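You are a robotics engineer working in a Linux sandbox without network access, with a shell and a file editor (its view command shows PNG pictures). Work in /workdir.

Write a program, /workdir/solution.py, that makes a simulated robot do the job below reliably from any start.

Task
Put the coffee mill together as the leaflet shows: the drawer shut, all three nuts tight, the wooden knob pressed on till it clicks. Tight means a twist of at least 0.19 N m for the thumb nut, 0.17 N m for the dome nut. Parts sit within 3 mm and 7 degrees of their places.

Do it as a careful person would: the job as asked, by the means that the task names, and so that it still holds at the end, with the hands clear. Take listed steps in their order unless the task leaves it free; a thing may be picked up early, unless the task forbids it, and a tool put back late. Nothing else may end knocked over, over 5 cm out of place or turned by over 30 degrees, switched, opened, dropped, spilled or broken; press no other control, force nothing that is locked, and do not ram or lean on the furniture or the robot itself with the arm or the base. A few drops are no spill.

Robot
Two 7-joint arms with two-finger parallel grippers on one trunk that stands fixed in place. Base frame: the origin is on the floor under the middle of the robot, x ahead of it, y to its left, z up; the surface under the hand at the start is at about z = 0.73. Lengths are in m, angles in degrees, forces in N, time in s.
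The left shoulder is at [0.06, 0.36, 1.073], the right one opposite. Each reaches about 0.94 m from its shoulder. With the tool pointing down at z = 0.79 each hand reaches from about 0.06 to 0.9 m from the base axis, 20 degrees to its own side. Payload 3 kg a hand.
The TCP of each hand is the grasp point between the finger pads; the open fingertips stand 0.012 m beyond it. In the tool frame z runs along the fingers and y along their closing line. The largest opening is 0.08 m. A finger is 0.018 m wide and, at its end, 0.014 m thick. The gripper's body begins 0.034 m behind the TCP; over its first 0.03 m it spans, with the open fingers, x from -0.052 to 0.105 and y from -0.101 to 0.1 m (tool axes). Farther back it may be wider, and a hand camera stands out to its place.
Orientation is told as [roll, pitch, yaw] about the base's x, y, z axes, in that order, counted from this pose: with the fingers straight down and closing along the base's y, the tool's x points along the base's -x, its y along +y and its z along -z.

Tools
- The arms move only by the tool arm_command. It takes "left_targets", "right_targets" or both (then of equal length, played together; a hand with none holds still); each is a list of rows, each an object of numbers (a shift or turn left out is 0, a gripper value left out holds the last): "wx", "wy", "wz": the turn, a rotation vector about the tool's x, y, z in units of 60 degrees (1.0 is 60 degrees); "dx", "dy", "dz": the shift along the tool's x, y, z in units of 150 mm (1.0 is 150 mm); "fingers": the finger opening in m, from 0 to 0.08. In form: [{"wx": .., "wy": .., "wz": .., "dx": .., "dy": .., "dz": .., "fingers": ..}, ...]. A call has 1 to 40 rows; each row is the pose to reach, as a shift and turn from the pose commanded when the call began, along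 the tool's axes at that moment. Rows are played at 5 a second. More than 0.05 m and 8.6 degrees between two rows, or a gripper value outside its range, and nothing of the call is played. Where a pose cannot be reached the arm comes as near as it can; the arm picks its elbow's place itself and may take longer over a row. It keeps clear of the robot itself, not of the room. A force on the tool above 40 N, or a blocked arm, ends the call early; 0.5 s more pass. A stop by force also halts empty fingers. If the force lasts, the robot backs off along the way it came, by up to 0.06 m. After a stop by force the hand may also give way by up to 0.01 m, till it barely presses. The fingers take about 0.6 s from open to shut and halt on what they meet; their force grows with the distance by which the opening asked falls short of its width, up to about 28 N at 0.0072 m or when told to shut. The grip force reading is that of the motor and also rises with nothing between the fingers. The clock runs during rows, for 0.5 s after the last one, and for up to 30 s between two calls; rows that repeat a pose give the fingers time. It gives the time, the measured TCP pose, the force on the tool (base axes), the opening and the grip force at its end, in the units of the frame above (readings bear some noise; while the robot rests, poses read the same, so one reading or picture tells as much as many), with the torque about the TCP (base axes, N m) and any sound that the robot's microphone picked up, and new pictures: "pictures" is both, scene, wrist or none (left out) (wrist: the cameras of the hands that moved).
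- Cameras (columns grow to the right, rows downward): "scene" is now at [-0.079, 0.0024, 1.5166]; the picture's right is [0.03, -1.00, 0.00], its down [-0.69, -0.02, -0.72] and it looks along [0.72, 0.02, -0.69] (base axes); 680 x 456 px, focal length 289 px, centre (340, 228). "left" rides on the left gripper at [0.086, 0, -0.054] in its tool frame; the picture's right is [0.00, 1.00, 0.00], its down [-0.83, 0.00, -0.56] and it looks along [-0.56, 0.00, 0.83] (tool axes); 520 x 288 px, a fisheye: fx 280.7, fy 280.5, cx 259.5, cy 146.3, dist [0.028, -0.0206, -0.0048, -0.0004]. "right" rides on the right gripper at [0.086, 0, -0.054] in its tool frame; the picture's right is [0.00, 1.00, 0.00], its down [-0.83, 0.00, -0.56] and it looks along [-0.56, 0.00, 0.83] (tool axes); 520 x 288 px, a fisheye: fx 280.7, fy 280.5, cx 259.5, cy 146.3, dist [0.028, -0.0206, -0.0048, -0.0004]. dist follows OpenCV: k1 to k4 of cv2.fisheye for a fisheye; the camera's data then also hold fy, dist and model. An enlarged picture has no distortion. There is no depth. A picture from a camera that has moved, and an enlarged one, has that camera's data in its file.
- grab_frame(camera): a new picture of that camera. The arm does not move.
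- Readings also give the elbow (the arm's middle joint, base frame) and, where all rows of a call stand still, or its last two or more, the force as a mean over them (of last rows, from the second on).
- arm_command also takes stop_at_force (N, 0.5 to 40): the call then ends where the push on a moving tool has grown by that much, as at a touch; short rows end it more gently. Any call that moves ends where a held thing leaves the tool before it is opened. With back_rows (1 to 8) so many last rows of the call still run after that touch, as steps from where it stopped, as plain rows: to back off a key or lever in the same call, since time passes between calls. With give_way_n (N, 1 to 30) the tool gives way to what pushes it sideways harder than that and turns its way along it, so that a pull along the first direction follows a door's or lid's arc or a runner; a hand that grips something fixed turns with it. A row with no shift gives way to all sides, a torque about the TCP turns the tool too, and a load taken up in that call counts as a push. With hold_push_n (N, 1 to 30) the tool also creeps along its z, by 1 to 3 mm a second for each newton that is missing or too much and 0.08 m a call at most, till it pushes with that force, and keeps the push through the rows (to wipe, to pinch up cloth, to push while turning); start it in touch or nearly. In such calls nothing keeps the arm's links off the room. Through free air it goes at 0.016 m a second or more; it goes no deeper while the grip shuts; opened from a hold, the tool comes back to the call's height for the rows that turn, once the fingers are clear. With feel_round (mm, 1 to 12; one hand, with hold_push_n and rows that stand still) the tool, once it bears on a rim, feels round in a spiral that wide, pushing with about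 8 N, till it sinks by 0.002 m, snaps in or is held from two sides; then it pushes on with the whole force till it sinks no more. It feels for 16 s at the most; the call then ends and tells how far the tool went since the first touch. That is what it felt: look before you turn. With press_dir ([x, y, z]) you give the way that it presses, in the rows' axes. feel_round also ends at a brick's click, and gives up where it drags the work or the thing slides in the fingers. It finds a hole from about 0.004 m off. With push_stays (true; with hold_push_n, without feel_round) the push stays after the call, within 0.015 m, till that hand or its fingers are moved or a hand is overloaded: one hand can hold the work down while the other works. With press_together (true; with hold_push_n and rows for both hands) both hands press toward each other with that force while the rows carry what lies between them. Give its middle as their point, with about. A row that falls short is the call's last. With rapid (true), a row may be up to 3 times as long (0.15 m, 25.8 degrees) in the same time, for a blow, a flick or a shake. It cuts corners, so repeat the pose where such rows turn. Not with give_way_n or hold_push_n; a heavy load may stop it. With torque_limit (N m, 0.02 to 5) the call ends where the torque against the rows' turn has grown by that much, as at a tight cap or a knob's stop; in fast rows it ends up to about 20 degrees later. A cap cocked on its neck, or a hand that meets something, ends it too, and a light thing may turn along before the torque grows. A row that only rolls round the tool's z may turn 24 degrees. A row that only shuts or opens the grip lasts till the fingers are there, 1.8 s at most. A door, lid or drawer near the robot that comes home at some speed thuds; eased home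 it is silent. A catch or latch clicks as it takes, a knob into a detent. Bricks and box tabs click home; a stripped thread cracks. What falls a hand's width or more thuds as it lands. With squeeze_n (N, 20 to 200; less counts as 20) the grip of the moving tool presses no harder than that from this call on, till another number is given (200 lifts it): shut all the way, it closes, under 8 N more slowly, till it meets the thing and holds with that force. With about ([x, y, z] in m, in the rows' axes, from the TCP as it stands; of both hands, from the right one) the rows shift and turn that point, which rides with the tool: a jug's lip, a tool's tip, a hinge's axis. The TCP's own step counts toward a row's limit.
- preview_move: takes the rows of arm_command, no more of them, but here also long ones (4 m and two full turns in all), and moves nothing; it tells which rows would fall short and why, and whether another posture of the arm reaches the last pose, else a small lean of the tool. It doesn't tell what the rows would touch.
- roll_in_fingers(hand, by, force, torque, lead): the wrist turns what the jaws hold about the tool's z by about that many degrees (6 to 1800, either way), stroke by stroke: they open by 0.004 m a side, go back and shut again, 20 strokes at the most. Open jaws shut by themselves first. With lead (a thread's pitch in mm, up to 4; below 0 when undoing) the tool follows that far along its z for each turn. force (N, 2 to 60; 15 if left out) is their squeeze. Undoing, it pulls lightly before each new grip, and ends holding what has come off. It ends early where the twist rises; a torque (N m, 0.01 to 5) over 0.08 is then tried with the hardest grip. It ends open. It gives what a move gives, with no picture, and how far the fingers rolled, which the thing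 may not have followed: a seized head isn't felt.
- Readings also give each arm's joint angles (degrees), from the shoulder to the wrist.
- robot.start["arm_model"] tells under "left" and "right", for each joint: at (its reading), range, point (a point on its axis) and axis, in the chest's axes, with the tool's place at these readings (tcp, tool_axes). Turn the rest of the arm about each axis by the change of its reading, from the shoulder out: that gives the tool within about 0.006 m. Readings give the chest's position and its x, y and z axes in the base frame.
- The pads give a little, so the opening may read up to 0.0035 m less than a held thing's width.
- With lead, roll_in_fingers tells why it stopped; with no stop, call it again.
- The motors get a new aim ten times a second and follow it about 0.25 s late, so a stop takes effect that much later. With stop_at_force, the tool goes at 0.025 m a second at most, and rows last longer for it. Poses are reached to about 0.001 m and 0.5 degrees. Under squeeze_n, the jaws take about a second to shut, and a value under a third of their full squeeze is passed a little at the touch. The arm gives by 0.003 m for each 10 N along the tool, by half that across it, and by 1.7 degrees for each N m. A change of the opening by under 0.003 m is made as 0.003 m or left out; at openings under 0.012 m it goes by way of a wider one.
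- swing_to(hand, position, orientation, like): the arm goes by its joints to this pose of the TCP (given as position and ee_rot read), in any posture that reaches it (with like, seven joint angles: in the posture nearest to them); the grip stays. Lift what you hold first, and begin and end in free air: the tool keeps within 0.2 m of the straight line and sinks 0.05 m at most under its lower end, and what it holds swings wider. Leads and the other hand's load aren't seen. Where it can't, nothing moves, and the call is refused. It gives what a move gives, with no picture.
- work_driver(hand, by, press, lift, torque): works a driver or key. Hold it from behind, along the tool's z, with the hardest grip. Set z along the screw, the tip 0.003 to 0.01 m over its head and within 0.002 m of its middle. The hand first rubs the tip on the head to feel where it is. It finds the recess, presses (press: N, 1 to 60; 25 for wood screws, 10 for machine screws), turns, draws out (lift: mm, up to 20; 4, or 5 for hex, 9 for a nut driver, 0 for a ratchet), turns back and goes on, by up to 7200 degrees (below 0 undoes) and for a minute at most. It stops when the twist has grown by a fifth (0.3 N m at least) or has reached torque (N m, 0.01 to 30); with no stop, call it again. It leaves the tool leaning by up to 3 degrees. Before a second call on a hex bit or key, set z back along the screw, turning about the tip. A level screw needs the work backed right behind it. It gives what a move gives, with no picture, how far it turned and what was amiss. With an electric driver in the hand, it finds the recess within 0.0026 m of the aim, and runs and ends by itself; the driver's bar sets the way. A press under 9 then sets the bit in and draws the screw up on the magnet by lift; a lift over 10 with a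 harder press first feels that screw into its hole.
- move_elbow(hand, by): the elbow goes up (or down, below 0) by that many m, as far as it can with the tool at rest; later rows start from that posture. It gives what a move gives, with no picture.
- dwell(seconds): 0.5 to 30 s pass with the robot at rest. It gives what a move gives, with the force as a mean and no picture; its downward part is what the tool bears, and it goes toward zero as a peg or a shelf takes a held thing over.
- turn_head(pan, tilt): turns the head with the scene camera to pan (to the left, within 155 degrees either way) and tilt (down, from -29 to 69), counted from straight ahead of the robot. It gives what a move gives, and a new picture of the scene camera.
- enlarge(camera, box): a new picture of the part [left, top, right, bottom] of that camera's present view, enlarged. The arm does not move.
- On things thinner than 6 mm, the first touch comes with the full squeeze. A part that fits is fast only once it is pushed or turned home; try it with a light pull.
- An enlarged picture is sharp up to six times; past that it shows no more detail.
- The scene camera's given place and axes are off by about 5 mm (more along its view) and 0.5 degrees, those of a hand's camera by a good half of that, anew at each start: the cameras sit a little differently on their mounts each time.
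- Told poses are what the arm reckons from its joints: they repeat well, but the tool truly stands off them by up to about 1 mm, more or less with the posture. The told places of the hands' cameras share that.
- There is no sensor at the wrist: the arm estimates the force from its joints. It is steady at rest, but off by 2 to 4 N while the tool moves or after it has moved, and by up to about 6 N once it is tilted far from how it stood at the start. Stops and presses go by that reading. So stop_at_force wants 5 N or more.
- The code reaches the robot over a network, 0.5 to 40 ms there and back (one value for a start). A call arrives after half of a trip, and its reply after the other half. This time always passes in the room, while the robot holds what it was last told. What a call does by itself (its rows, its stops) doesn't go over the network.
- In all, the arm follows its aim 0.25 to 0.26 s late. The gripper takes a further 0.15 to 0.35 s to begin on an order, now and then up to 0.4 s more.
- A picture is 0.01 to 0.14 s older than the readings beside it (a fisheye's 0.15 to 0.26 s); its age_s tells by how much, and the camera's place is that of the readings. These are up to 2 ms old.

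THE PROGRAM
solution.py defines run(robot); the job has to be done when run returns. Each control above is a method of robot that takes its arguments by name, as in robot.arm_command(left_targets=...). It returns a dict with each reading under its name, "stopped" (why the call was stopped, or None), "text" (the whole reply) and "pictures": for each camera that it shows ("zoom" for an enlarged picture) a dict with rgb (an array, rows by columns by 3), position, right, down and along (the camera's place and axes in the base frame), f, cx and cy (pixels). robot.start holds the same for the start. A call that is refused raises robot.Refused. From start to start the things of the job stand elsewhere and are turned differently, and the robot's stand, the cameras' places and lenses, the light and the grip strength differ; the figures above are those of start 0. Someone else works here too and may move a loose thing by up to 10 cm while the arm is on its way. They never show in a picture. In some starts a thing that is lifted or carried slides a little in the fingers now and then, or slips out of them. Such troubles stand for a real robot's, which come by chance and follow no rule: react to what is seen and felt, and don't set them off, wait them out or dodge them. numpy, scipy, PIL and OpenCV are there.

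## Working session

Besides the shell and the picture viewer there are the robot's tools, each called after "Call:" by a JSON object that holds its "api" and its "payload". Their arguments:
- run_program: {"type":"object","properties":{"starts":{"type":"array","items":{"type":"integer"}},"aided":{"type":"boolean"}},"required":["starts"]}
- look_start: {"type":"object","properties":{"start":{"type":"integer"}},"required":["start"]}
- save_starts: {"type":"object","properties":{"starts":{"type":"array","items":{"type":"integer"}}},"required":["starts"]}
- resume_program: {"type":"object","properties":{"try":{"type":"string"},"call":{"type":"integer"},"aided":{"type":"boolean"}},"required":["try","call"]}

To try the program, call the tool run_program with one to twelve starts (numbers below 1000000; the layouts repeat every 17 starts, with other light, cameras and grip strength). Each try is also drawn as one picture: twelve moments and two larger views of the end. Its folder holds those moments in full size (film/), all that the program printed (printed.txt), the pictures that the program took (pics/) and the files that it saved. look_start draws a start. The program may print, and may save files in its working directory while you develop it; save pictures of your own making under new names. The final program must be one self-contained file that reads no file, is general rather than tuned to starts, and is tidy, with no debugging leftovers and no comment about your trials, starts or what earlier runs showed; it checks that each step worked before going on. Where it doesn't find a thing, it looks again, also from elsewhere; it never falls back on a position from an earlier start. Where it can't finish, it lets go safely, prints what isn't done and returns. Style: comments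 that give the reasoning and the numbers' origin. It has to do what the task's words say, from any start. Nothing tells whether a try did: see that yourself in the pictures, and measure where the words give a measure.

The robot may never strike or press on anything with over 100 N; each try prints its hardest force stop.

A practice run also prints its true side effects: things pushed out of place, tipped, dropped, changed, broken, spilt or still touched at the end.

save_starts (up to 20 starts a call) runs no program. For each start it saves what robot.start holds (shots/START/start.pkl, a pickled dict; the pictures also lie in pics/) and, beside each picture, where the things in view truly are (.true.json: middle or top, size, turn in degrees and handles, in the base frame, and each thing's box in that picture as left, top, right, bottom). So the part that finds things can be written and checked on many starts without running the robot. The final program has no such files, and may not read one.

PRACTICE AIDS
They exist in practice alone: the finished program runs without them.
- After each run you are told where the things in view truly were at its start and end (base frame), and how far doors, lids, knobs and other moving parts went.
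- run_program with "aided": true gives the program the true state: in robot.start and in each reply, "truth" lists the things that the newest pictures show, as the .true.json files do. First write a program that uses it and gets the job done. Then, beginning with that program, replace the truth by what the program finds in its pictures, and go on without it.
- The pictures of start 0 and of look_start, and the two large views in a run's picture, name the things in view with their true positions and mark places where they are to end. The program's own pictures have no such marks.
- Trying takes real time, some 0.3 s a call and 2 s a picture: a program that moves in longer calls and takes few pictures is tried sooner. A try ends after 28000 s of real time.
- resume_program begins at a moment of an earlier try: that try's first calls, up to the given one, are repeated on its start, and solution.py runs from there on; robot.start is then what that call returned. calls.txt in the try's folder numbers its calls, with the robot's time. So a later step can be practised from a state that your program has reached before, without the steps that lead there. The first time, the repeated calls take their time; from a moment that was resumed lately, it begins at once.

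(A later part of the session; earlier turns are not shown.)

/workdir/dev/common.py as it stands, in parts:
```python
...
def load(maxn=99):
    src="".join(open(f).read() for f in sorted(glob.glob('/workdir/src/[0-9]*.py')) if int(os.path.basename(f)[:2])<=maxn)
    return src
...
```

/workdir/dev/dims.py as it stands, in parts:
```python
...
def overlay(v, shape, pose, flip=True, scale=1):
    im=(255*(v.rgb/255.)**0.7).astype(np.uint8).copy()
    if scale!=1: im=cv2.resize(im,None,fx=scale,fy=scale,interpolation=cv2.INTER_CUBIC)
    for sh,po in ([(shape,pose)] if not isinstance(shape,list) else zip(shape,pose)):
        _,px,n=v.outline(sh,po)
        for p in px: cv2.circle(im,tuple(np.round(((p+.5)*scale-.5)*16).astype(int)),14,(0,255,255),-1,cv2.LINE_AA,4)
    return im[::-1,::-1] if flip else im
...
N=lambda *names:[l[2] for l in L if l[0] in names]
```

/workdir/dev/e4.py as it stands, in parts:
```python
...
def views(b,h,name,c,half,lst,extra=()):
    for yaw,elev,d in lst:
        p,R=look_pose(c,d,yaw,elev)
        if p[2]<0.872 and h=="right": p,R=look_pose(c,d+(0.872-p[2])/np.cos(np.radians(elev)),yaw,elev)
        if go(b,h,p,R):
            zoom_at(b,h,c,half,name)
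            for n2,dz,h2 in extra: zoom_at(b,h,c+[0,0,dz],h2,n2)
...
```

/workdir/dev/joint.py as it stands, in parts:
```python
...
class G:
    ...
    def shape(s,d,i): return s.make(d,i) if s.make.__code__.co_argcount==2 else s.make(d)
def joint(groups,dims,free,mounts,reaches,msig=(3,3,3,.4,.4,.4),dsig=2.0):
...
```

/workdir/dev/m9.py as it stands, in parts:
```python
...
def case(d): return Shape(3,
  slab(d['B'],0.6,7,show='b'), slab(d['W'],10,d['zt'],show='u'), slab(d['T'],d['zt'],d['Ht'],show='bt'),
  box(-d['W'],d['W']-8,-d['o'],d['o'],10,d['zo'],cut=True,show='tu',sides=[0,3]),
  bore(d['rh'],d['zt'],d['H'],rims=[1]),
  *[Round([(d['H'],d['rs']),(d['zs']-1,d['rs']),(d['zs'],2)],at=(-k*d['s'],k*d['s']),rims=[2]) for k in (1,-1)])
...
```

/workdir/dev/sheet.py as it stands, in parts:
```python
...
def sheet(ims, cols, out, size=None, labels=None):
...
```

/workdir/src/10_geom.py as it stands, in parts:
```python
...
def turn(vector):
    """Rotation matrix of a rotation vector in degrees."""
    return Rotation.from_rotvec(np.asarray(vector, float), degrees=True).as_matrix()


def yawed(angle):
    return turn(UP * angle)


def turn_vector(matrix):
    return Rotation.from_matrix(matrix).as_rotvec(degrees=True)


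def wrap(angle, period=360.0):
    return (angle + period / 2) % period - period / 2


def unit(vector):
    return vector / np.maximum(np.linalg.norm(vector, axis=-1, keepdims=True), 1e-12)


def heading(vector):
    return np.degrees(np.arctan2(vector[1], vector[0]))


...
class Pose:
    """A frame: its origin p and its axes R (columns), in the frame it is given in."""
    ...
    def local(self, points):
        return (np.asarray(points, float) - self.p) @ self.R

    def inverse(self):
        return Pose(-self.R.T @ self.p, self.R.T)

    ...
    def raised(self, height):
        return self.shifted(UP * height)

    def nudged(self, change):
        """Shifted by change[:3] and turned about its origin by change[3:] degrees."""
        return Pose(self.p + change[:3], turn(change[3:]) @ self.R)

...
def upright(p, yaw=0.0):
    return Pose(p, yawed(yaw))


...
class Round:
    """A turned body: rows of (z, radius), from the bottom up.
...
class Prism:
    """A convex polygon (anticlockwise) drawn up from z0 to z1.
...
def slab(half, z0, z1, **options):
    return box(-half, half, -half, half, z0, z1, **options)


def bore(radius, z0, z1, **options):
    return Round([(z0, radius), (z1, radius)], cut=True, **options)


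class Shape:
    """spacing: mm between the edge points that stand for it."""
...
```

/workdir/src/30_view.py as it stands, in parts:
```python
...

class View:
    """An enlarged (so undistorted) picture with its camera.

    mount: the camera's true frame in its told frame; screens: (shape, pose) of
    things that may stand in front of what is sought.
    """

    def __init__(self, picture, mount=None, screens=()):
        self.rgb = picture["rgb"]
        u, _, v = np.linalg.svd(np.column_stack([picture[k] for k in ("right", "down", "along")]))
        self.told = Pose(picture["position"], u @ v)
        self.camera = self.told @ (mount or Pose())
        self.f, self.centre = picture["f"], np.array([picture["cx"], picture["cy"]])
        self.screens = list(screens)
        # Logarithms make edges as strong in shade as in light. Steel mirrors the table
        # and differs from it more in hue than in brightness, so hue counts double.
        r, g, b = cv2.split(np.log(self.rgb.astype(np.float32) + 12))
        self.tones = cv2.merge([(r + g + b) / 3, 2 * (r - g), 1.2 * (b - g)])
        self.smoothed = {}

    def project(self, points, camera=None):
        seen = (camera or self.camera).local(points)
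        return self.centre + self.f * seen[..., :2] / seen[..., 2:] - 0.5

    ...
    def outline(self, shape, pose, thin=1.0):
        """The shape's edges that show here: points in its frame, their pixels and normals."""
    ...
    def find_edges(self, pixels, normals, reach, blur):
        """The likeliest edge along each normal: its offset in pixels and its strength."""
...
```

```bash
cd /workdir; cat dev/m5.py dev/m6.py dev/m7.py dev/m8.py | cut -c1-420 | head -90; python3 - <<'E'
import json,numpy as np
for s in range(17):
    T=json.load(open(f'/workdir/shots/{s}/pics/000_scene.true.json'))['things']
    c=[t for t in T if t['name']=='mill case'][0]; a=np.radians(c['yaw']+90); R=np.array([[np.cos(a),np.sin(a)],[-np.sin(a),np.cos(a)]])
    out=[]
    for t in T:
        q=R@(np.array(t['centre'][:2])-c['centre'][:2])*1000
        if t is not c and -300<q[0]<0 and abs(q[1])<140: out.append((t['name'][:6],q.round().astype(int).tolist()))
    print(s,c['centre'][:2],c['yaw']+90,c['foot_top_z'][0],len(T),out)
E
```

```text
from m4 import *
MS=np.array([3,3,3,.3,.3,.3])
do(['wooden knob'],lambda d:Shape(.8,Round([(0.4,d['a']),(7,d['b']),(12,d['c']),(17,d['d']),(22,d['e']),(27,d['f']),(32,d['g']),(36,d['h']),(38.6,d['i']),(39.8,4)],rims=[0])),dict(a=8.3,b=8.5,c=9.5,d=11.8,e=13.7,f=14,g=13,h=11,i=8),[],(.903,-.2),show=(0,),pv=0.3)
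def cone(d): return Shape(.8,Round([(0,d['R']),(d['z0'],d['R']),(d['z1'],d['r1']),(d['z1'],d['rs']),(d['z2']-1,d['rs']),(d['z2'],d['rs']-.8)],rims=[0,2,4]),slab(d['q'],d['z2'],d['z3'],show='tu'),Round([(d['z3'],d['rt']),(113,d['rt']),(114,d['r5'])],rims=[2]))
do(['cone burr','tip','cone'],cone,dict(R=15,z0=4,z1=26,r1=8,rs=5,z2=96,q=3.1,z3=103.5,rt=2.5,r5=1.5),[],(.647,-.340),11,3,show=(1,2),pv=0.6)
def crank(d): return Shape(1.2,Round([(0,d['R']),(d['H'],d['R'])],rims=[]),Prism([(-d['w1'],0),(-d['w2'],-d['E']),(d['w2'],-d['E']),(d['w1'],0)],0,d['H'],show='bt',sides=[0,1,2]),
     slab(d['q'],0,d['H'],cut=True,show='t'),Round([(d['H'],d['rp']),(d['z1'],d['rp']),(26,d['rt'])],at=(0,-d['L']),rims=[2]))
do(['crank'],crank,dict(R=10.7,H=8,w1=9.6,w2=6,L=94,E=100.5,q=3.4,rp=4,z1=24.5,rt=2.5),[],(.8115,-.1835),-24,2,show=(3,),pv=.5)
nut=lambda d:Shape(.8,Round([(0,d['r']),(d['z'],d['r']),(d['z'],d['R']),(22,d['R'])],rims=[0,2,3]))
d,pose,mL,vs,sh=fitdims(N('thumb nut'),nut,dict(r=7,z=11,R=12.3),['r','z'],upright([0.606,0.298,0.73]),[5,5,0,0,0,0],np.zeros(6),MS,reaches=(6,5,4,3,2,1.2,0.8,0.5,.4))
print(d,mL,pose.p,file=sys.stderr); np.save('mL.npy',mL)
do(['thumb nut'],nut,d,[],pose.p[:2],show=(4,),m=mL)
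def drawer(d): return Shape(2.5,box(0,d['L'],-d['W'],d['W'],0,d['H'],sides=[0,1,2]),box(-d['t'],0,-d['F'],d['F'],0,d['HF']),box(0,d['L']-d['w'],-d['W']+d['w'],d['W']-d['w'],d['fl'],d['H'],cut=True,show='t',sides=[0,1,2]),
   Round([(0,d['rn']),(d['k1'],d['rn']),(d['k1'],d['rk']),(d['k2'],d['rk'])],rims=[],frame=Pose([-d['t'],0,d['zk']],turn([0,-90,0]))))
do(['mill drawer'],drawer,dict(L=114,W=54,H=42,t=8,F=59,HF=45.5,w=5,fl=4,rn=4.5,k1=9,rk=8.5,k2=18,zk=23),['fl'],(.617,.1705),-2,2,show=(0,1,3),m=mL,reaches=(5,4,3,2,1.5,1,.8),pv=.3)
def hopper(d): return Shape(1.5,Round([(0,d['Rf']),(d['zf'],d['Rf']),(d['zf'],d['r0']),(d['z1'],d['r1']),(d['z2'],d['r2']),(d['zr'],d['R'])],rims=[0,1,5]),Round([(12,20),(d['zr'],d['Ri'])],cut=True,rims=[1]),
   box(-d['e'],d['e'],-d['s'],d['s'],0,d['ze'],show='bt',sides=[1,3]),*[Round([(0,d['Re']),(d['ze'],d['Re'])],at=(0,k*d['s']),rims=[]) for k in (1,-1)],*[bore(d['rh'],0,d['ze'],at=(0,k*d['s']),rims=[1]) for k in (1,-1)],
   Prism([(-d['b'],-d['b1']),(-d['b3'],-d['b2']),(d['b3'],-d['b2']),(d['b'],-d['b1']),(d['b'],d['b1']),(d['b3'],d['b2']),(-d['b3'],d['b2']),(-d['b'],d['b1'])],d['zr'],47,show='t'),bore(d['rb'],d['zr'],47,rims=[1]))
do(['copper hopper','bowl'],hopper,dict(Rf=32,zf=10,r0=25,z1=18,r1=30,z2=28,r2=35,zr=42,R=39,Ri=36.5,e=11,s=70.7,ze=5,Re=10.7,rh=3.6,b=39,b1=6,b2=14,b3=7,rb=8),[],(.833,.21),-7,2,show=(0,1,7),m=mL,reaches=(4,3,2,1.5,1,.8,.6),pv=.3)
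sheet(ims,4,'/workdir/pics/a.png')
from dims import *
R0=np.diag([-1.,1,-1])
def tool(r,h): return Pose(r[h+'_position'],Rotation.from_euler('xyz',r[h+'_ee_rot'],degrees=True).as_matrix()@R0)
for h in ('right','left'):
    E=[tool(l[3],h).inverse()@View(l[2]).told for l in L if l[1]==h]
    print(h,np.mean([e.p for e in E],0)*1000,np.std([e.p for e in E],0)*1000,np.mean([turn_vector(e.R) for e in E],0),np.std([turn_vector(E[0].R.T@e.R) for e in E],0))
ims=[]
for l in L:
    if l[0]!='fingers': continue
    h=l[1]; g=l[3][h+'_finger_gap']*500
    m=np.array([0.1,0.1,-1.7,0.03,0.1,-0.1]) if h=='right' else np.load('mL.npy')
    v=View(l[2],mountpose(m))
    sh=Shape(1,*[box(-8.75,8.75,*sorted([k*g,k*(g+7.6)]),-5.6,12.2) for k in (1,-1)])
    if h=='right' and l[2]['f']<800 or h=='right' and g<1 or h=='left' and g<1 and l[2]['f']>800: ims.append(overlay(v,sh,tool(l[3],h)))
    print(h,g,l[2]['f'])
sheet(ims,3,'/workdir/pics/a.png')
from dims import *
R0=np.diag([-1.,1,-1])
def tool(r,h): return Pose(r[h+'_position'],Rotation.from_euler('xyz',r[h+'_ee_rot'],degrees=True).as_matrix()@R0)
for run in ('009_start15','008_start15','005_start0'):
  L=pickle.load(open(f'/workdir/runs/{run}/log.pkl','rb'))
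  for h in ('right','left'):
    A=[];b=[];rows=[]
    for l in L:
        if l[1]!=h: continue
        T=tool(l[3],h); d=(View(l[2]).told.p-T.p)*1000
        A.append(np.c_[T.R,np.eye(3)]); b.append(d); rows.append((T,d))
    if not A: continue
    A=np.vstack(A);b=np.concatenate(b)
    x=np.linalg.lstsq(A,b,rcond=None)[0]; print(run,h,np.round(x,2),np.std(A@x-b).round(3))
    if run[2]=='9' and h=='right':
        for T,d in rows[4::4]: print(np.round(T.p,3),np.round(turn_vector(T.R@R0.T)),np.round(d-T.R@[86,0,-54],2))
from dims import *
MS=np.array([3,3,3,.3,.3,.3])
L8=loadlog('008_start15')
mk=lambda d:Shape(1.5,Round([(0,d['r']),(d['z'],d['r']),(d['z'],d['R']),(24,d['R'])],rims=[3]),bore(d['ri'],0,24,rims=[1]))
D=dict(R=26.85,ri=17.8,z=16,r=21)
d,pose,mR,vs,sh=fitdims(N('ring burr')+[L8[i][2] for i in [2,5,8,11,14,17,20,21,22,23]],mk,D,['R','ri'],upright([0.631,-0.160,0.73]),[5,5,3,0,0,0],np.zeros(6),MS,reaches=(3,2,1.2,0.8,0.5,.4))
def case(d): return Shape(3,
  slab(d['B'],0.6,7,show='b'), slab(d['W'],10,d['zt'],show='u'), slab(d['T'],d['zt'],d['Ht'],show='bt'),
  box(-d['W'],d['W']-8,-d['o'],d['o'],10,d['zo'],cut=True,show='tu',sides=[0,3]),
  bore(d['rh'],d['zt'],d['H'],rims=[1]),
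  Round([(d['H'],d['rs']),(d['zs']-1,d['rs']),(d['zs'],2)],at=(-d['s'],d['s']),rims=[2]),Round([(d['H'],d['rs']),(d['zs']-1,d['rs']),(d['zs'],2)],at=(d['s'],-d['s']),rims=[2]))
D=dict(B=73.5,W=65,zt=77,T=69,H=86,Ht=85.4,o=55.3,zo=54,rh=22,rs=3,zs=101,s=50)
d,pose,m,vs,sh=fitdims(N('mill case','hole'),case,D,[k for k in D if k not in('H',)],upright([0.6695,-0.001,0.73],1),[5,5,3,0,0,2],mR,MS,reaches=(3,2,1.5,1.2,0.8,.8,.6))
nut=lambda d:Shape(.8,Round([(0,d['r']),(d['z'],d['r']),(d['z'],d['R']),(22,d['R'])],rims=[0,2,3]))
d,pose,mL,vs,sh=fitdims(N('thumb nut'),nut,dict(r=6.7,z=12.5,R=12.3),['r','z','R'],upright([0.6055,0.2977,0.73]),[5,5,3,0,0,0],np.load('mL.npy'),MS,reaches=(3,2,1.2,0.8,0.5,.4))
ims=[]
for h,m in (('right',mR),('left',mL)):
    F=[l for l in L if l[0]=='fingers' and l[1]==h]
    pics=[dict(l[2],position=EYE.p,right=EYE.R[:,0],down=EYE.R[:,1],along=EYE.R[:,2]) for l in F]
    def pads(d,i):
        g=F[i][3][h+'_finger_gap']*500
        return Shape(.7,*[b for k in (1,-1) for b in (Prism([(d['xf'],k*(g+1.5)),(d['xf'],k*(g+d['t'])),(d['xb'],k*(g+d['t'])),(d['xb'],k*(g+1.5))][::k],d['z0'],d['z1'],show='b',sides=[2 if k>0 else 0]),
              Prism([(d['xf'],k*(g+1.5)),(d['xf'],k*(g+d['t'])),(5,k*(g+d['t'])),(5,k*(g+1.5))][::k],d['z0'],d['z1'],show='bt',sides=[0 if k>0 else 2]),
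              Prism([(d['xf'],k*(g+d['t'])),(5,k*(g+d['t'])),(5,k*(g+5))],d['z0'],d['z1'],show='u',sides=[0]))])
    d,pose,m2,vs,sh=fitdims(pics,pads,dict(xf=8.75,xb=-8.75,t=8.4,z0=-7,z1=8.7),['xf','xb','t','z0','z1'],Pose(),[0,1,0,0,0,0],m,None,reaches=(1.5,1.2,0.8,0.5,.4))
    ims+=[overlay(vs[i],pads(d,i),pose) for i in ((0,3) if h=='right' else (3,))]
np.save('mR.npy',mR); np.save('mL2.npy',mL)
sheet(ims,3,'/workdir/pics/a.png')
0 [0.783, -0.041] -27.0 0.73 13 [('ring b', [-137, -100])]
1 [0.773, -0.035] -22.0 0.73 13 [('mill d', [-200, 136]), ('ring b', [-153, -108])]
2 [0.823, -0.011] 4.0 0.73 13 [('ring b', [-250, -29])]
3 [0.776, -0.028] -17.0 0.73 15 []
4 [0.766, 0.008] -1.0 0.73 13 []
5 [0.775, -0.037] -30.0 0.73 13 [('mill d', [-217, 109])]
6 [0.765, -0.021] -19.0 0.73 13 [('brass ', [-122, -82])]
7 [0.764, -0.041] -4.0 0.73 13 []
8 [0.773, -0.038] -29.0 0.73 13 [('mill d', [-223, 139])]
9 [0.755, -0.054] 15.0 0.73 13 [('ring b', [-182, -107]), ('brass ', [-134, -22]), ('settin', [-84, -109])]
10 [0.783, -0.021] 30.0 0.73 13 [('ring b', [-234, -10]), ('brass ', [-163, -111]), ('settin', [-259, -101])]
11 [0.769, -0.039] 10.0 0.73 15 [('ring b', [-208, -127]), ('brass ', [-119, -113]), ('settin', [-194, -54])]
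12 [0.773, -0.026] 3.0 0.73 13 [('ring b', [-193, -77])]
13 [0.743, -0.024] 14.0 0.73 13 [('ring b', [-182, -85]), ('brass ', [-59, -108])]
14 [0.769, -0.036] -1.0 0.73 13 [('ring b', [-192, -75]), ('brass ', [-88, -125])]
15 [0.785, 0.012] 1.0 0.73 13 [('brass ', [-28, -105])]
16 [0.768, -0.005] 0.0 0.73 13 [('ring b', [-140, -90])]
```

```bash
cd /workdir/dev; cat > m10.py <<'E'
from joint import *
M=pickle.load(open('M15.pkl','rb')); print(M)
def crank(d): return Shape(1.2,Round([(0,d['R']),(d['H'],d['R'])],rims=[]),Prism([(-d['w1'],-3),(-d['w2'],-d['L']),(d['w2'],-d['L']),(d['w1'],-3)],0,d['H'],show='bt',sides=[0,2]),
     Round([(0,d['Re']),(d['H'],d['Re'])],at=(0,-d['L']),rims=[]),
     slab(d['q'],0,d['H'],cut=True,show='t'),Round([(d['H'],d['rp']),(d['z1'],d['rp']),(26,d['rt'])],at=(0,-d['L']),rims=[2]))
D=dict(R=11,H=8,w1=9.5,w2=6,L=94,Re=6.5,q=3.4,rp=4,z1=24.5,rt=2.5)
g=G('right',N('crank'),crank,upright([.8115,-.1835,.73],-24),[5,5,0,0,0,2],pv=.3)
joint([g],D,list(D),{'right':np.array(M['right'])},(3,2,1.5,1,.8,.6,.5),msig=(0,)*6)
ims=[]
for v in g.views[:3]:
    ims+= [overlay(v,crank(D),g.pose)]
ims+=[(255*(g.views[k].rgb/255.)**.6).astype(np.uint8)[::-1,::-1] for k in (0,2,3)]
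sheet(ims,3,'/workdir/pics/a.png')
E
python3 m10.py
```

```text
{'right': array([-0.21037396, -0.02646471, -1.06575394, -0.04363789,  0.20514954,
       -0.17563914]), 'left': array([-1.22699032,  1.47323063,  1.28343806, -0.23589825,  0.15165029,
        0.00311856])}
{'R': 10.34, 'H': 8.42, 'w1': 9.38, 'w2': 5.82, 'L': 92.8, 'Re': 6.51, 'q': 3.44, 'rp': 3.36, 'z1': 24.55, 'rt': 3.48}
{'right': [-0.21, -0.03, -1.07, -0.04, 0.21, -0.18]}
0 [ 810.85 -183.12  730.  ] -23.78 med 0.129 off 0.13
```

View /workdir/pics/a.png

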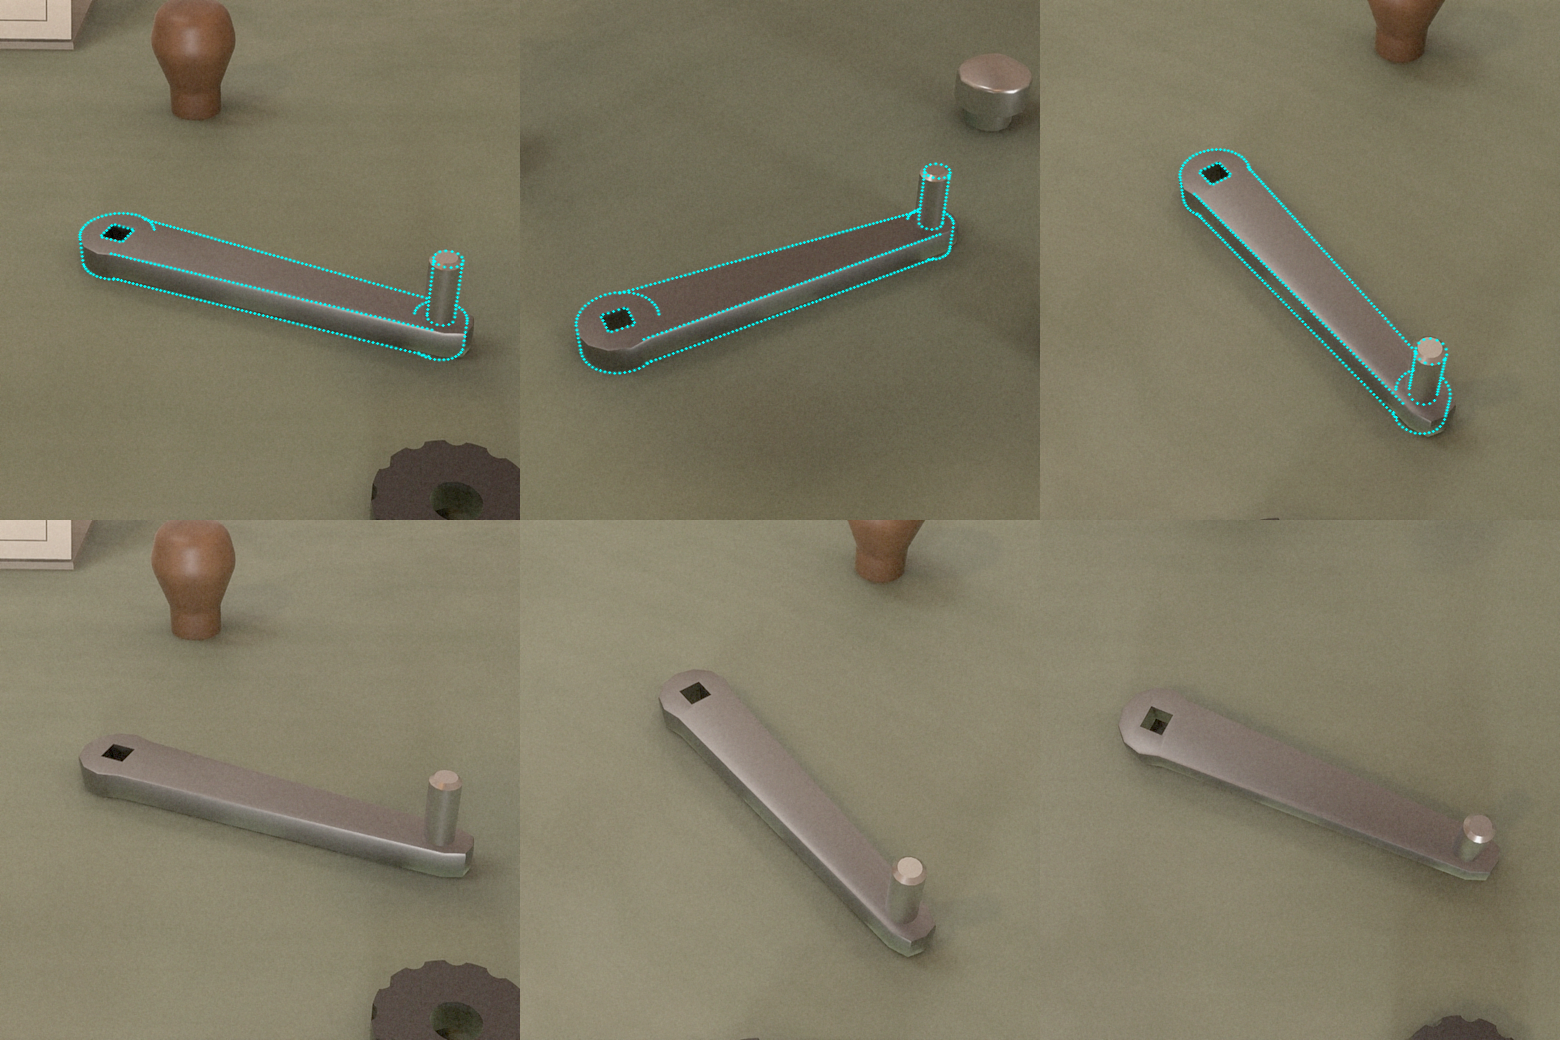

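```bash
cd /workdir/dev; cat > m10.py <<'E'
from joint import *
M=pickle.load(open('M15.pkl','rb'))
def crank(d): return Shape(1.2,Round([(0,d['R']),(d['H'],d['R'])],rims=[]),Prism([(-d['w1'],-5.5),(-d['w2'],-d['E1']),(-d['w3'],-d['E']),(d['w3'],-d['E']),(d['w2'],-d['E1']),(d['w1'],-5.5)],0,d['H'],show='bt',sides=[0,1,2,3,4]),
     slab(d['q'],0,d['H'],cut=True,show='t'),Round([(d['H'],d['rp']),(d['z1'],d['rp']),(d['z2'],d['rt'])],at=(0,-d['L']),rims=[2]))
D=dict(R=10.6,H=8.2,w1=9.3,w2=5.8,w3=3,L=93,E1=97,E=101,q=3.4,rp=4,z1=25,z2=26,rt=3)
g=G('right',N('crank'),crank,upright([.81085,-.1831,.73],-23.8),[5,5,0,0,0,2],pv=.2)
joint([g],D,list(D),{'right':np.array(M['right'])},(.8,.7,.6,.5,.5,.4),msig=(0,)*6,dsig=.7)
ims=[overlay(v,crank(D),g.pose,scale=2)[250:1000,130:1000] for v in g.views[:1]]
knob=lambda d:Shape(.8,Round([(0.3,d['a']),(7,d['b']),(12,d['c']),(17,d['d']),(22,d['e']),(27,d['f']),(32,d['g']),(36,d['h']),(38.6,d['i']),(40,3)],rims=[0]))
D=dict(a=8.3,b=8.3,c=9.3,d=11.3,e=13.2,f=14,g=13.6,h=11.7,i=8.3)
import json
t=[t for t in json.load(open('/workdir/shots/15/pics/000_scene.true.json'))['things'] if t['name']=='wooden knob'][0]
g=G('right',N('wooden knob'),knob,upright(t['centre'][:2]+[.73]),[5,5,0,0,0,0],pv=.2)
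joint([g],D,[],{'right':np.array(M['right'])},(3,2,1.5,1),msig=(0,)*6,dsig=.7)
joint([g],D,list(D),{'right':np.array(M['right'])},(1,.8,.7,.6,.5,.5,.4),msig=(0,)*6,dsig=.7)
ims+=[overlay(v,knob(D),g.pose) for v in g.views[:1]]
sheet(ims,2,'/workdir/pics/a.png',700)
E
python3 m10.py
```

```text
{'R': 10.35, 'H': 8.34, 'w1': 9.3, 'w2': 5.72, 'w3': 2.93, 'L': 92.36, 'E1': 96.96, 'E': 100.72, 'q': 3.44, 'rp': 3.87, 'z1': 24.98, 'z2': 26.39, 'rt': 2.81}
{'right': [-0.21, -0.03, -1.07, -0.04, 0.21, -0.18]}
0 [ 810.9  -183.01  730.  ] -23.76 med 0.145 off 0.09
{}
{'right': [-0.21, -0.03, -1.07, -0.04, 0.21, -0.18]}
0 [ 902.   -200.12  730.  ] 0.0 med 0.35 off 0.26
{'a': 8.83, 'b': 8.88, 'c': 9.6, 'd': 11.47, 'e': 13.42, 'f': 14.57, 'g': 13.58, 'h': 12.45, 'i': 8.09}
{'right': [-0.21, -0.03, -1.07, -0.04, 0.21, -0.18]}
0 [ 902.88 -199.9   730.  ] 0.0 med 0.067 off 0.12
```

View /workdir/pics/a.png

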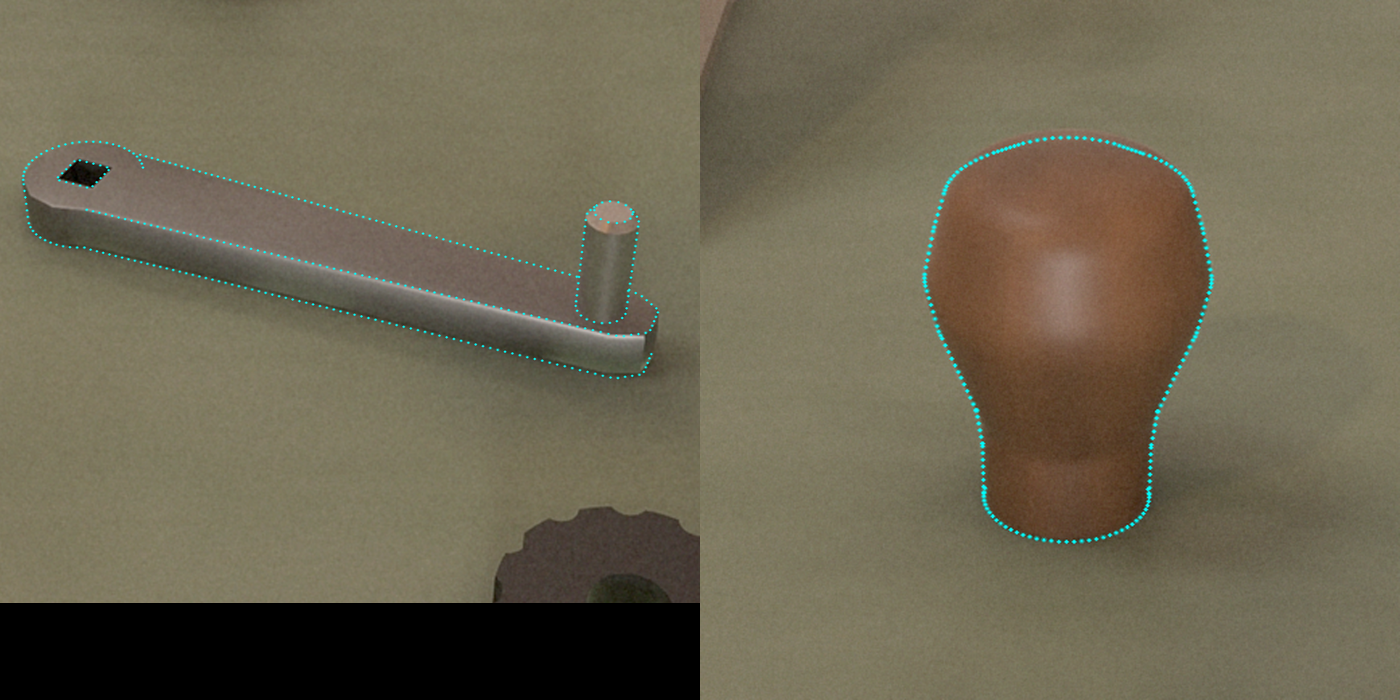

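```bash
cd /workdir/src; cat > 20_parts.py <<'E'


# ------------------------------------------------------------------ the parts
# Sizes in mm, measured in enlarged pictures. Each frame has its origin in the middle
# of the part's foot, z up, as the part stands on the table and later in the mill.

STUDS = {"near": (-50.0, 50.0), "far": (50.0, -50.0)}  # the case's x runs from front to back
STUD = [(86, 3), (100, 3), (101, 2)]
CRANK_THROW = 92.4
EAR = 70.7  # half the studs' diagonal

CASE = Shape(
    3.0,
    slab(73.5, 0.6, 7, show="b"),
    slab(64.8, 10, 76.5, show="u"),
    slab(69, 76.5, 85.2, show="bt"),
    box(-64.8, 57, -55, 55, 10, 54, cut=True, show="tu", sides=[0, 3]),
    bore(21.9, 76.5, 85.8, rims=[1]),
    *(Round(STUD, at, rims=[2]) for at in STUDS.values()))

# The drawer's origin is behind its front panel, x pointing into the case.
DRAWER = Shape(
    2.5,
    box(0, 114.1, -54.35, 54.35, 0, 38, sides=[0, 1, 2]),
    box(-7.9, 0, -58.8, 58.8, 0, 45.5),
    box(0, 109.1, -49.35, 49.35, 4, 38, cut=True, show="t", sides=[0, 1, 2]),
    Round([(0, 4.7), (9, 4.7), (9, 8.6), (16.6, 8.6)], rims=[], frame=Pose([-7.9, 0, 23.4], turn([0, -90, 0]))))

RING_BURR = Shape(1.5, Round([(0, 21), (16, 21), (16, 26.85), (24, 26.85)], rims=[0, 3]), bore(17.8, 0, 24, rims=[1]))

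CONE_BURR = Shape(
    1.0,
    Round([(0, 15.2), (4, 15.2), (25.5, 8), (25.5, 5), (95, 5), (96, 4.1)], rims=[0, 2]),
    slab(3.1, 96, 103.3, show="tu"),
    Round([(103.3, 2.5), (113, 2.5), (114, 1.5)], rims=[2]))

# The hopper's x runs along the bridge, its y along the ears.
HOPPER = Shape(
    1.5,
    Round([(0, 34), (9, 34), (9, 24.7), (20, 32.6), (24, 33.8), (42, 39.1)], rims=[0, 1, 5]),
    Round([(12, 20), (42, 36.45)], cut=True, rims=[1]),
    box(-10.9, 10.9, -EAR, EAR, 0, 4.9, show="bt", sides=[1, 3]),
    *(Round([(0, 10.9), (4.9, 10.9)], (0, y), rims=[]) for y in (-EAR, EAR)),
    *(bore(3.5, 0, 4.9, at=(0, y), rims=[1]) for y in (-EAR, EAR)),
    Prism([(-38.4, -6), (-3, -15.2), (3, -15.2), (38.4, -6), (38.4, 6), (3, 15.2), (-3, 15.2), (-38.4, 6)],
          42, 47, show="t"),
    bore(8.05, 42, 47, rims=[1]))

THUMB_NUT = Shape(0.8, Round([(0, 6.7), (12.5, 6.7), (12.5, 12.3), (22, 12.3)], rims=[0, 2, 3]))
BUSH = Shape(0.8, Round([(0, 7.25), (5, 7.25), (5, 11), (13, 11)], rims=[0, 2, 3]), bore(5.27, 0, 13, rims=[1]))
SETTING_RING = Shape(1.0, Round([(0, 17.1), (8, 17.1)]), bore(5.27, 0, 8, rims=[1]))
COLLAR = Shape(0.7, Round([(0, 9), (10, 9)]), bore(5.27, 0, 10, rims=[1]))

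# The crank's origin is under its square hole, the pin toward -y.
CRANK = Shape(
    1.2,
    Round([(0, 10.4), (8.3, 10.4)], rims=[]),
    Prism([(-9.3, -5.5), (-5.7, -97), (-2.9, -100.7), (2.9, -100.7), (5.7, -97), (9.3, -5.5)],
          0, 8.3, show="bt", sides=range(5)),
    slab(3.43, 0, 8.3, cut=True, show="t"),
    Round([(8.3, 3.9), (25, 3.9), (26.3, 2.8)], (0, -CRANK_THROW), rims=[2]))

DOME_NUT = Shape(0.8, Round([(0, 8), (7.8, 8), (7.8, 12.3), (17.6, 12.3), (21.5, 7.1), (23, 2)], rims=[0, 2, 3]))
KNOB = Shape(1.0, Round([(0.3, 8.75), (8, 8.75), (12, 9.5), (17, 11.4), (22, 13.3), (27, 14.2), (32, 13.8),
                         (36, 12.3), (39, 9), (40, 4)], rims=[0]))


def finger_shape(gap):
    """Both fingers in the hand's frame, a little oversize: they only serve to mask what they hide."""
    half = gap / 2 / MM - 0.5
    return Shape(5.0, *(box(-12, 12, *sorted((side * half, side * (half + thick))), low, high)
                        for side in (1, -1) for thick, low, high in ((16, -13, 10), (28, 10, 36))))
E
cat > 40_fit.py <<'E'


# ------------------------------------------------------------- fitting models

class Fit:
    """pose: where the shape is; support: in each view, the share of its edges found there."""

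    def __init__(self, pose, support, mount):
        self.pose, self.support, self.mount = pose, support, mount


def fit_shape(views, shape, pose, spread, reach, mount_spread=(0,) * 6):
    """Moves a shape till its edges lie on those of the pictures.

    spread: how far the pose may be off (x, y, z in mm, three turns in degrees; 0 holds it).
    reach: mm within which edges are first sought; it narrows to 0.4 mm.
    mount_spread: the same for the camera on its mount, which is then fitted too.
    """
    spread = np.r_[spread, mount_spread].astype(float)
    cameras = [view.camera for view in views]
    moved, mount, support = np.zeros(12), Pose(), [0.0] * len(views)
    rounds = int(np.ceil(np.log(max(reach, 0.4) / 0.4) / np.log(1.5)))
    for reach in [reach, *np.geomspace(reach, 0.4, rounds + 1)]:
        slopes, gaps, weights, owners = [], [], [], []
        for k, view in enumerate(views):
            view.camera = cameras[k] @ mount
            points, pixels, normals = view.outline(shape, pose)
            if len(points) < 8:
                continue
            points = pose.at(points)
            seen = view.camera.local(points)
            scale = view.f / seen[:, 2] * MM
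            fine = scale.mean()
            offset, strength = view.find_edges(pixels, normals, max(reach * fine, 2.5), max(reach * fine / 6, 1))
            # How far each edge point goes along its normal for each mm or degree of change.
            pull = np.c_[normals, -np.sum(normals * seen[:, :2], axis=1) / seen[:, 2]]
            push = pull @ view.camera.R.T
            slopes.append(np.c_[push, np.radians(np.cross((points - pose.p) / MM, push)),
                                -pull, -np.radians(np.cross(seen / MM, pull))])
            gaps.append(offset / scale)
            # Grain makes edges up to 0.015 strong. A picture counts as 30 points good to a pixel.
            weights.append(np.clip((strength - 0.015) / 0.08, 0, 1) * min(1, 30 / len(points)) * min(fine, 16) ** 2)
            owners.append(np.c_[np.full(len(points), k), strength, np.maximum(0.3, 1.5 / scale)])
        if not slopes:
            break
        slopes, gaps, weights = np.vstack(slopes) * spread, np.concatenate(gaps), np.concatenate(weights)
        step = np.zeros(12)
        for _ in range(8):
            trust = weights / (1 + ((slopes @ step - gaps) / max(0.12, reach / 4)) ** 2)
            step = np.linalg.solve(slopes.T @ (slopes * trust[:, None]) + np.eye(12), slopes.T @ (trust * gaps) - moved)
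        moved += step
        change = step * spread * np.tile([MM, MM, MM, 1, 1, 1], 2)
        pose, mount = pose.nudged(change[:6]), mount @ Pose().nudged(change[6:])
        owner, strength, near = np.vstack(owners).T
        found = (abs(slopes @ step - gaps) < near) & (strength > 0.025)
        support = [float(found[owner == k].mean()) if (owner == k).any() else 0.0 for k in range(len(views))]
    for view, camera in zip(views, cameras):
        view.camera = camera
    return Fit(pose, support, mount)
E
python3 - <<'E'
import re
s=open('30_view.py').read()
old=s[s.index('    """An enlarged'):s.index('        self.f, self.centre')]
new='''    """An enlarged (so undistorted) picture with its camera's pose.

    screens: (shape, pose) of things that may stand in front of what is sought.
    """

    def __init__(self, picture, camera, screens=()):
        self.rgb, self.camera = picture["rgb"], camera
'''
s=s.replace(old,new)
s=s.replace('''class View:''','''def told_camera(picture):
    u, _, v = np.linalg.svd(np.column_stack([picture[key] for key in ("right", "down", "along")]))
    return Pose(picture["position"], u @ v)


class View:''')
s=s.replace('''    def project(self, points, camera=None):
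        seen = (camera or self.camera).local(points)''','''    def project(self, points):
        seen = self.camera.local(points)''')
open('30_view.py','w').write(s)
E
cp /workdir/src/30_view.py /tmp/v.py
cat > 50_hand.py <<'E'


# ------------------------------------------------------------------ the hands
# A hand's frame is the tool's turned upside down: at the TCP, x away from the
# camera, y along the closing line, z up the fingers. Upright, it is the base's frame yawed.

TO_TOOL = np.array([-1.0, 1.0, -1.0])
FINGERTIPS = 12 * MM  # beyond the TCP


class Link:
    """The robot, with its latest readings."""

    def __init__(self, robot):
        self.robot, self.readings = robot, robot.start

    def call(self, name, **arguments):
        reply = getattr(self.robot, name)(**arguments)
        if "clock" in reply:
            self.readings = reply
        return reply


def stance(point, yaw, lean=0.0):
    """A hand's pose; lean tips the fingers forward, away from the camera."""
    return Pose(point, yawed(yaw) @ turn([0, -lean, 0]))


class Hand:
    def __init__(self, link, side):
        self.link, self.side = link, side
        self.outward = 1 if side == "left" else -1
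        self.shoulder = np.array([0.06, 0.36 * self.outward, 1.073])
        picture = link.robot.start["pictures"][side]
        self.lens = picture
        self.eye = self.pose.inverse() @ told_camera(picture)
        self.load = None  # (shape, pose in the hand's frame) of what it holds

    def read(self, name):
        return self.link.readings[f"{self.side}_{name}"]

    @property
    def pose(self):
        return Pose(self.read("position"), Rotation.from_euler("xyz", self.read("ee_rot"), degrees=True).as_matrix())

    @property
    def gap(self):
        return self.read("finger_gap")

    @property
    def force(self):
        return np.array(self.read("contact_force"))

    def unwound(self, yaw):
        """The yaw within the full turn whose middle is that of the last joint, 60 degrees inward."""
        middle = -60 * self.outward
        return middle + wrap(yaw - middle)

    def split(self, pose):
        """An orientation as a yaw followed by a tilt."""
        tilt = unit(np.cross(UP, pose.R[:, 2])) * pose.tilt
        return self.unwound(heading((turn(-tilt) @ pose.R)[:, 0])), tilt

    def between(self, start, goal, stride):
        """Poses from start to goal, well within a row's limits of 50 mm and 8.6 degrees."""
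        (yaw0, tilt0), (yaw1, tilt1) = self.split(start), self.split(goal)
        swing = np.hypot(yaw1 - yaw0, np.linalg.norm(tilt1 - tilt0))
        count = int(max(1, np.ceil(np.linalg.norm(goal.p - start.p) / stride), np.ceil(swing / 7.5)))
        return [Pose(start.p + s * (goal.p - start.p),
                     turn(tilt0 + s * (tilt1 - tilt0)) @ yawed(yaw0 + s * (yaw1 - yaw0)))
                for s in np.arange(1, count + 1) / count]

    def rows(self, poses, fingers=None):
        """Rows are counted from the measured pose, which cancels what the arm stood off its last aim."""
        back, rows = self.pose.inverse(), []
        for pose in poses:
            step = back @ pose
            values = np.r_[step.p * TO_TOOL / 0.15, turn_vector(step.R) * TO_TOOL / 60]
            rows.append(dict(zip(("dx", "dy", "dz", "wx", "wy", "wz"), map(float, values))))
            if fingers is not None:
                rows[-1]["fingers"] = float(fingers)
        return rows

    def go(self, *goals, stride=40 * MM, rest=0, fingers=None, **options):
        """Through the goals, then `rest` rows at the last one. Tells whether nothing stopped it."""
        poses, start = [], self.pose
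        for goal in goals:
            poses += self.between(start, goal, stride)
            start = goal
        poses += [start] * rest
        for first in range(0, len(poses), 40):
            rows = self.rows(poses[first:first + 40], fingers)
            if self.link.call("arm_command", **{self.side + "_targets": rows}, **options)["stopped"]:
                return False
        return True

    def set_fingers(self, gap, rows=5, **options):
        return self.go(rest=rows, fingers=gap, **options)

    def miss(self, goal):
        """How far the hand is from a pose: m and degrees."""
        return (float(np.linalg.norm(goal.p - self.pose.p)),
                float(np.linalg.norm(turn_vector(goal.R @ self.pose.R.T))))

    def fisheye(self, points):
        seen = (self.pose @ self.eye).local(points)
        aside = np.linalg.norm(seen[:, :2], axis=1, keepdims=True)
        angle = np.minimum(np.arctan2(aside, seen[:, 2:]), 1.2)
        angle = angle * np.polyval([*self.lens["dist"][::-1], 1], angle ** 2)
        lens = self.lens
        return [lens["cx"], lens["cy"]] + [lens["f"], lens["fy"]] * angle * seen[:, :2] / np.maximum(aside, 1e-9)

    def look(self, middle, radius, screens=()):
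        """An enlarged view of a ball of space. The hand must have rested: pictures lag by 0.26 s."""
        camera = self.pose @ self.eye
        size = np.array(self.lens["rgb"].shape[1::-1])
        pixel = self.fisheye(np.array([middle]))[0]
        # Past six times (a box of 48 pixels) an enlargement gains nothing.
        half = np.clip(self.lens["f"] * radius / np.linalg.norm(middle - camera.p), 24, 190)
        pixel = np.clip(pixel, 12, size - 12)
        corners = np.clip([pixel - half, pixel + half], 0, size).round().astype(int)
        picture = self.link.call("enlarge", camera=self.side, box=corners.ravel().tolist())["pictures"]["zoom"]
        own = [(finger_shape(self.gap), Pose())] + [self.load] * bool(self.load)
        return View(picture, camera, [*screens, *((shape, self.pose @ pose) for shape, pose in own)])
E
cat > /workdir/dev/dbg.py <<'E'

# ---- development helpers (not part of the final program)
import pickle, os, time
SHAPES={'mill case':CASE,'mill drawer':DRAWER,'ring burr':RING_BURR,'cone burr':CONE_BURR,'copper hopper':HOPPER,'brass bush':BUSH,'setting ring':SETTING_RING,'steel collar':COLLAR,'crank':CRANK,'thumb nut':THUMB_NUT,'dome nut':DOME_NUT,'wooden knob':KNOB}
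def true_pose(t):
    sh=SHAPES[t['name']]; P=upright([0,0,0],t['yaw']+90); m=P.at(sh.middle)
    return upright([t['centre'][0]-m[0],t['centre'][1]-m[1],t['foot_top_z'][0]],t['yaw']+90)
def truth(link,name,k=0):
    L=[t for t in link.readings.get('truth',[]) if t['name']==name]
    return L[k] if len(L)>k else None
def tsay(link,*names):
    for t in link.readings.get('truth',[]):
        if t['name'] in names: print('   T',t['name'],t['centre'],'yaw',t['yaw']+90,'tilt',t['tilt'],t['foot_top_z'])
def ps(p): return f"({p.p[0]*1000:.2f},{p.p[1]*1000:.2f},{p.p[2]*1000:.2f} r{np.round(Rotation.from_matrix(p.R).as_euler('xyz',degrees=True),2).tolist()})"
def say(h,tag='',goal=None):
    r=h.link.readings
    e='' if goal is None else f" err {np.round((h.pose.p-goal.p)*1000,2).tolist()} {np.round(turn_vector(h.pose.R@goal.R.T),2).tolist()}"
    print(f"{tag} {h.side[0]} t{r['clock']:.0f} {ps(h.pose)}{e} F{h.read('contact_force')} T{h.read('ft_torque')} gap {h.gap} {h.read('grasp_force')}", r['stopped'] or '')
def extra(h):
    t=h.link.readings['text'].split('\n')
    print('   |',' | '.join(x for x in t if not x.startswith(('left','right','chest','head','clock','truth')))[:600])
_n=[0]
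def draw(v,items,tag=''):
    im=(255*(v.rgb/255.)**0.7).astype(np.uint8).copy()
    for sh,po in items:
        _,px,n=v.outline(sh,po)
        for p in px: cv2.circle(im,tuple(np.round(p*16).astype(int)),14,(0,255,255),-1,cv2.LINE_AA,4)
    _n[0]+=1
    cv2.imwrite(f'v{_n[0]:03d}_{tag}.jpg',im[::-1,::-1,::-1])
def shot(link,cam,box=None,tag=''):
    r=link.call('enlarge',camera=cam,box=box)['pictures']['zoom'] if box else link.robot.grab_frame(camera=cam)['pictures'][cam]
    _n[0]+=1; im=(255*(r['rgb']/255.)**0.7).astype(np.uint8)
    cv2.imwrite(f'v{_n[0]:03d}_{tag}.jpg',im[:,:,::-1] if cam=='scene' else im[::-1,::-1,::-1])
E
cat > /workdir/dev/mk.sh <<'E'
#!/bin/bash
# mk.sh EXPERIMENT : builds solution.py from the modules, the helpers and an experiment
cd /workdir; cat src/[0-9]*.py dev/dbg.py "$@" > solution.py; python3 -m py_compile solution.py
E
chmod +x /workdir/dev/mk.sh
cat > /workdir/dev/x1.py <<'E'
def run(robot):
    link=Link(robot); L,R=Hand(link,'left'),Hand(link,'right')
    W={t['name']:true_pose(t) for t in robot.start['truth']}
    print(ps(R.eye),ps(L.eye))
    # the left camera looks at the right hand from the side
    R.go(stance([0.6,-0.1,1.0],0)); L.go(stance([0.6,0.25,1.0],-90,30),rest=5); say(L); say(R)
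    shot(link,'left',[110,0,410,288],'side')
    R.go(stance([0.6,-0.1,1.0],90),rest=5); shot(link,'left',[110,0,410,288],'back')
    R.go(stance([0.6,-0.1,1.0],0)); 
    L.go(stance([0.6,0.25,0.97],-90,55),rest=5); say(L)
    v=L.look(R.pose.at([-0.03,0,0.06]),0.13); pickle.dump((v.rgb,v.camera.p,v.camera.R,v.f,v.centre,R.pose.p,R.pose.R),open('side.pkl','wb')); draw(v,[],'side2')
    R.go(stance([0.6,-0.1,1.0],-75),rest=5)
    v=L.look(R.pose.at([0,0,0.06]),0.13); pickle.dump((v.rgb,v.camera.p,v.camera.R,v.f,v.centre,R.pose.p,R.pose.R),open('front.pkl','wb')); draw(v,[],'front2')
    L.go(stance([0.45,0.45,1.1],0))
    # trimming
    for g in (stance([0.66,0.03,0.95],0),stance([0.66,0.03,0.95],60),stance([0.7,0.03,0.95],135)):
        R.go(g,rest=3); say(R,'go',g)
        for k in range(3): R.go(g,rest=1); say(R,'trim',g)
        for h in (10,20,25,28,30):
            R.go(g.raised(-h*MM),stride=5*MM,stop_at_force=8); say(R,f'down{h}',g.raised(-h*MM))
    # probing the hand's front with the cone's tip
    c=W['cone burr'].p
    for behind in (28,38,48,58):
        z=0.73+0.114-behind*MM
        R.go(stance([c[0]-0.07,c[1],0.9],0),stance([c[0]-0.07,c[1],z],0),rest=2,fingers=0.08)
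        t0=truth(link,'cone burr')
        for d in range(60,8,-2):
            R.go(stance([c[0]-d*MM,c[1],z],0))
            t=truth(link,'cone burr')
            if t['tilt']>t0['tilt'] or abs(t['centre'][0]-t0['centre'][0])>0.0011: break
        print('behind',behind,'touch at',d,t)
        R.go(stance([c[0]-0.07,c[1],z],0),stride=4*MM); c=true_pose(truth(link,'cone burr')).p
E
/workdir/dev/mk.sh dev/x1.py
```

```text
(no output)
```

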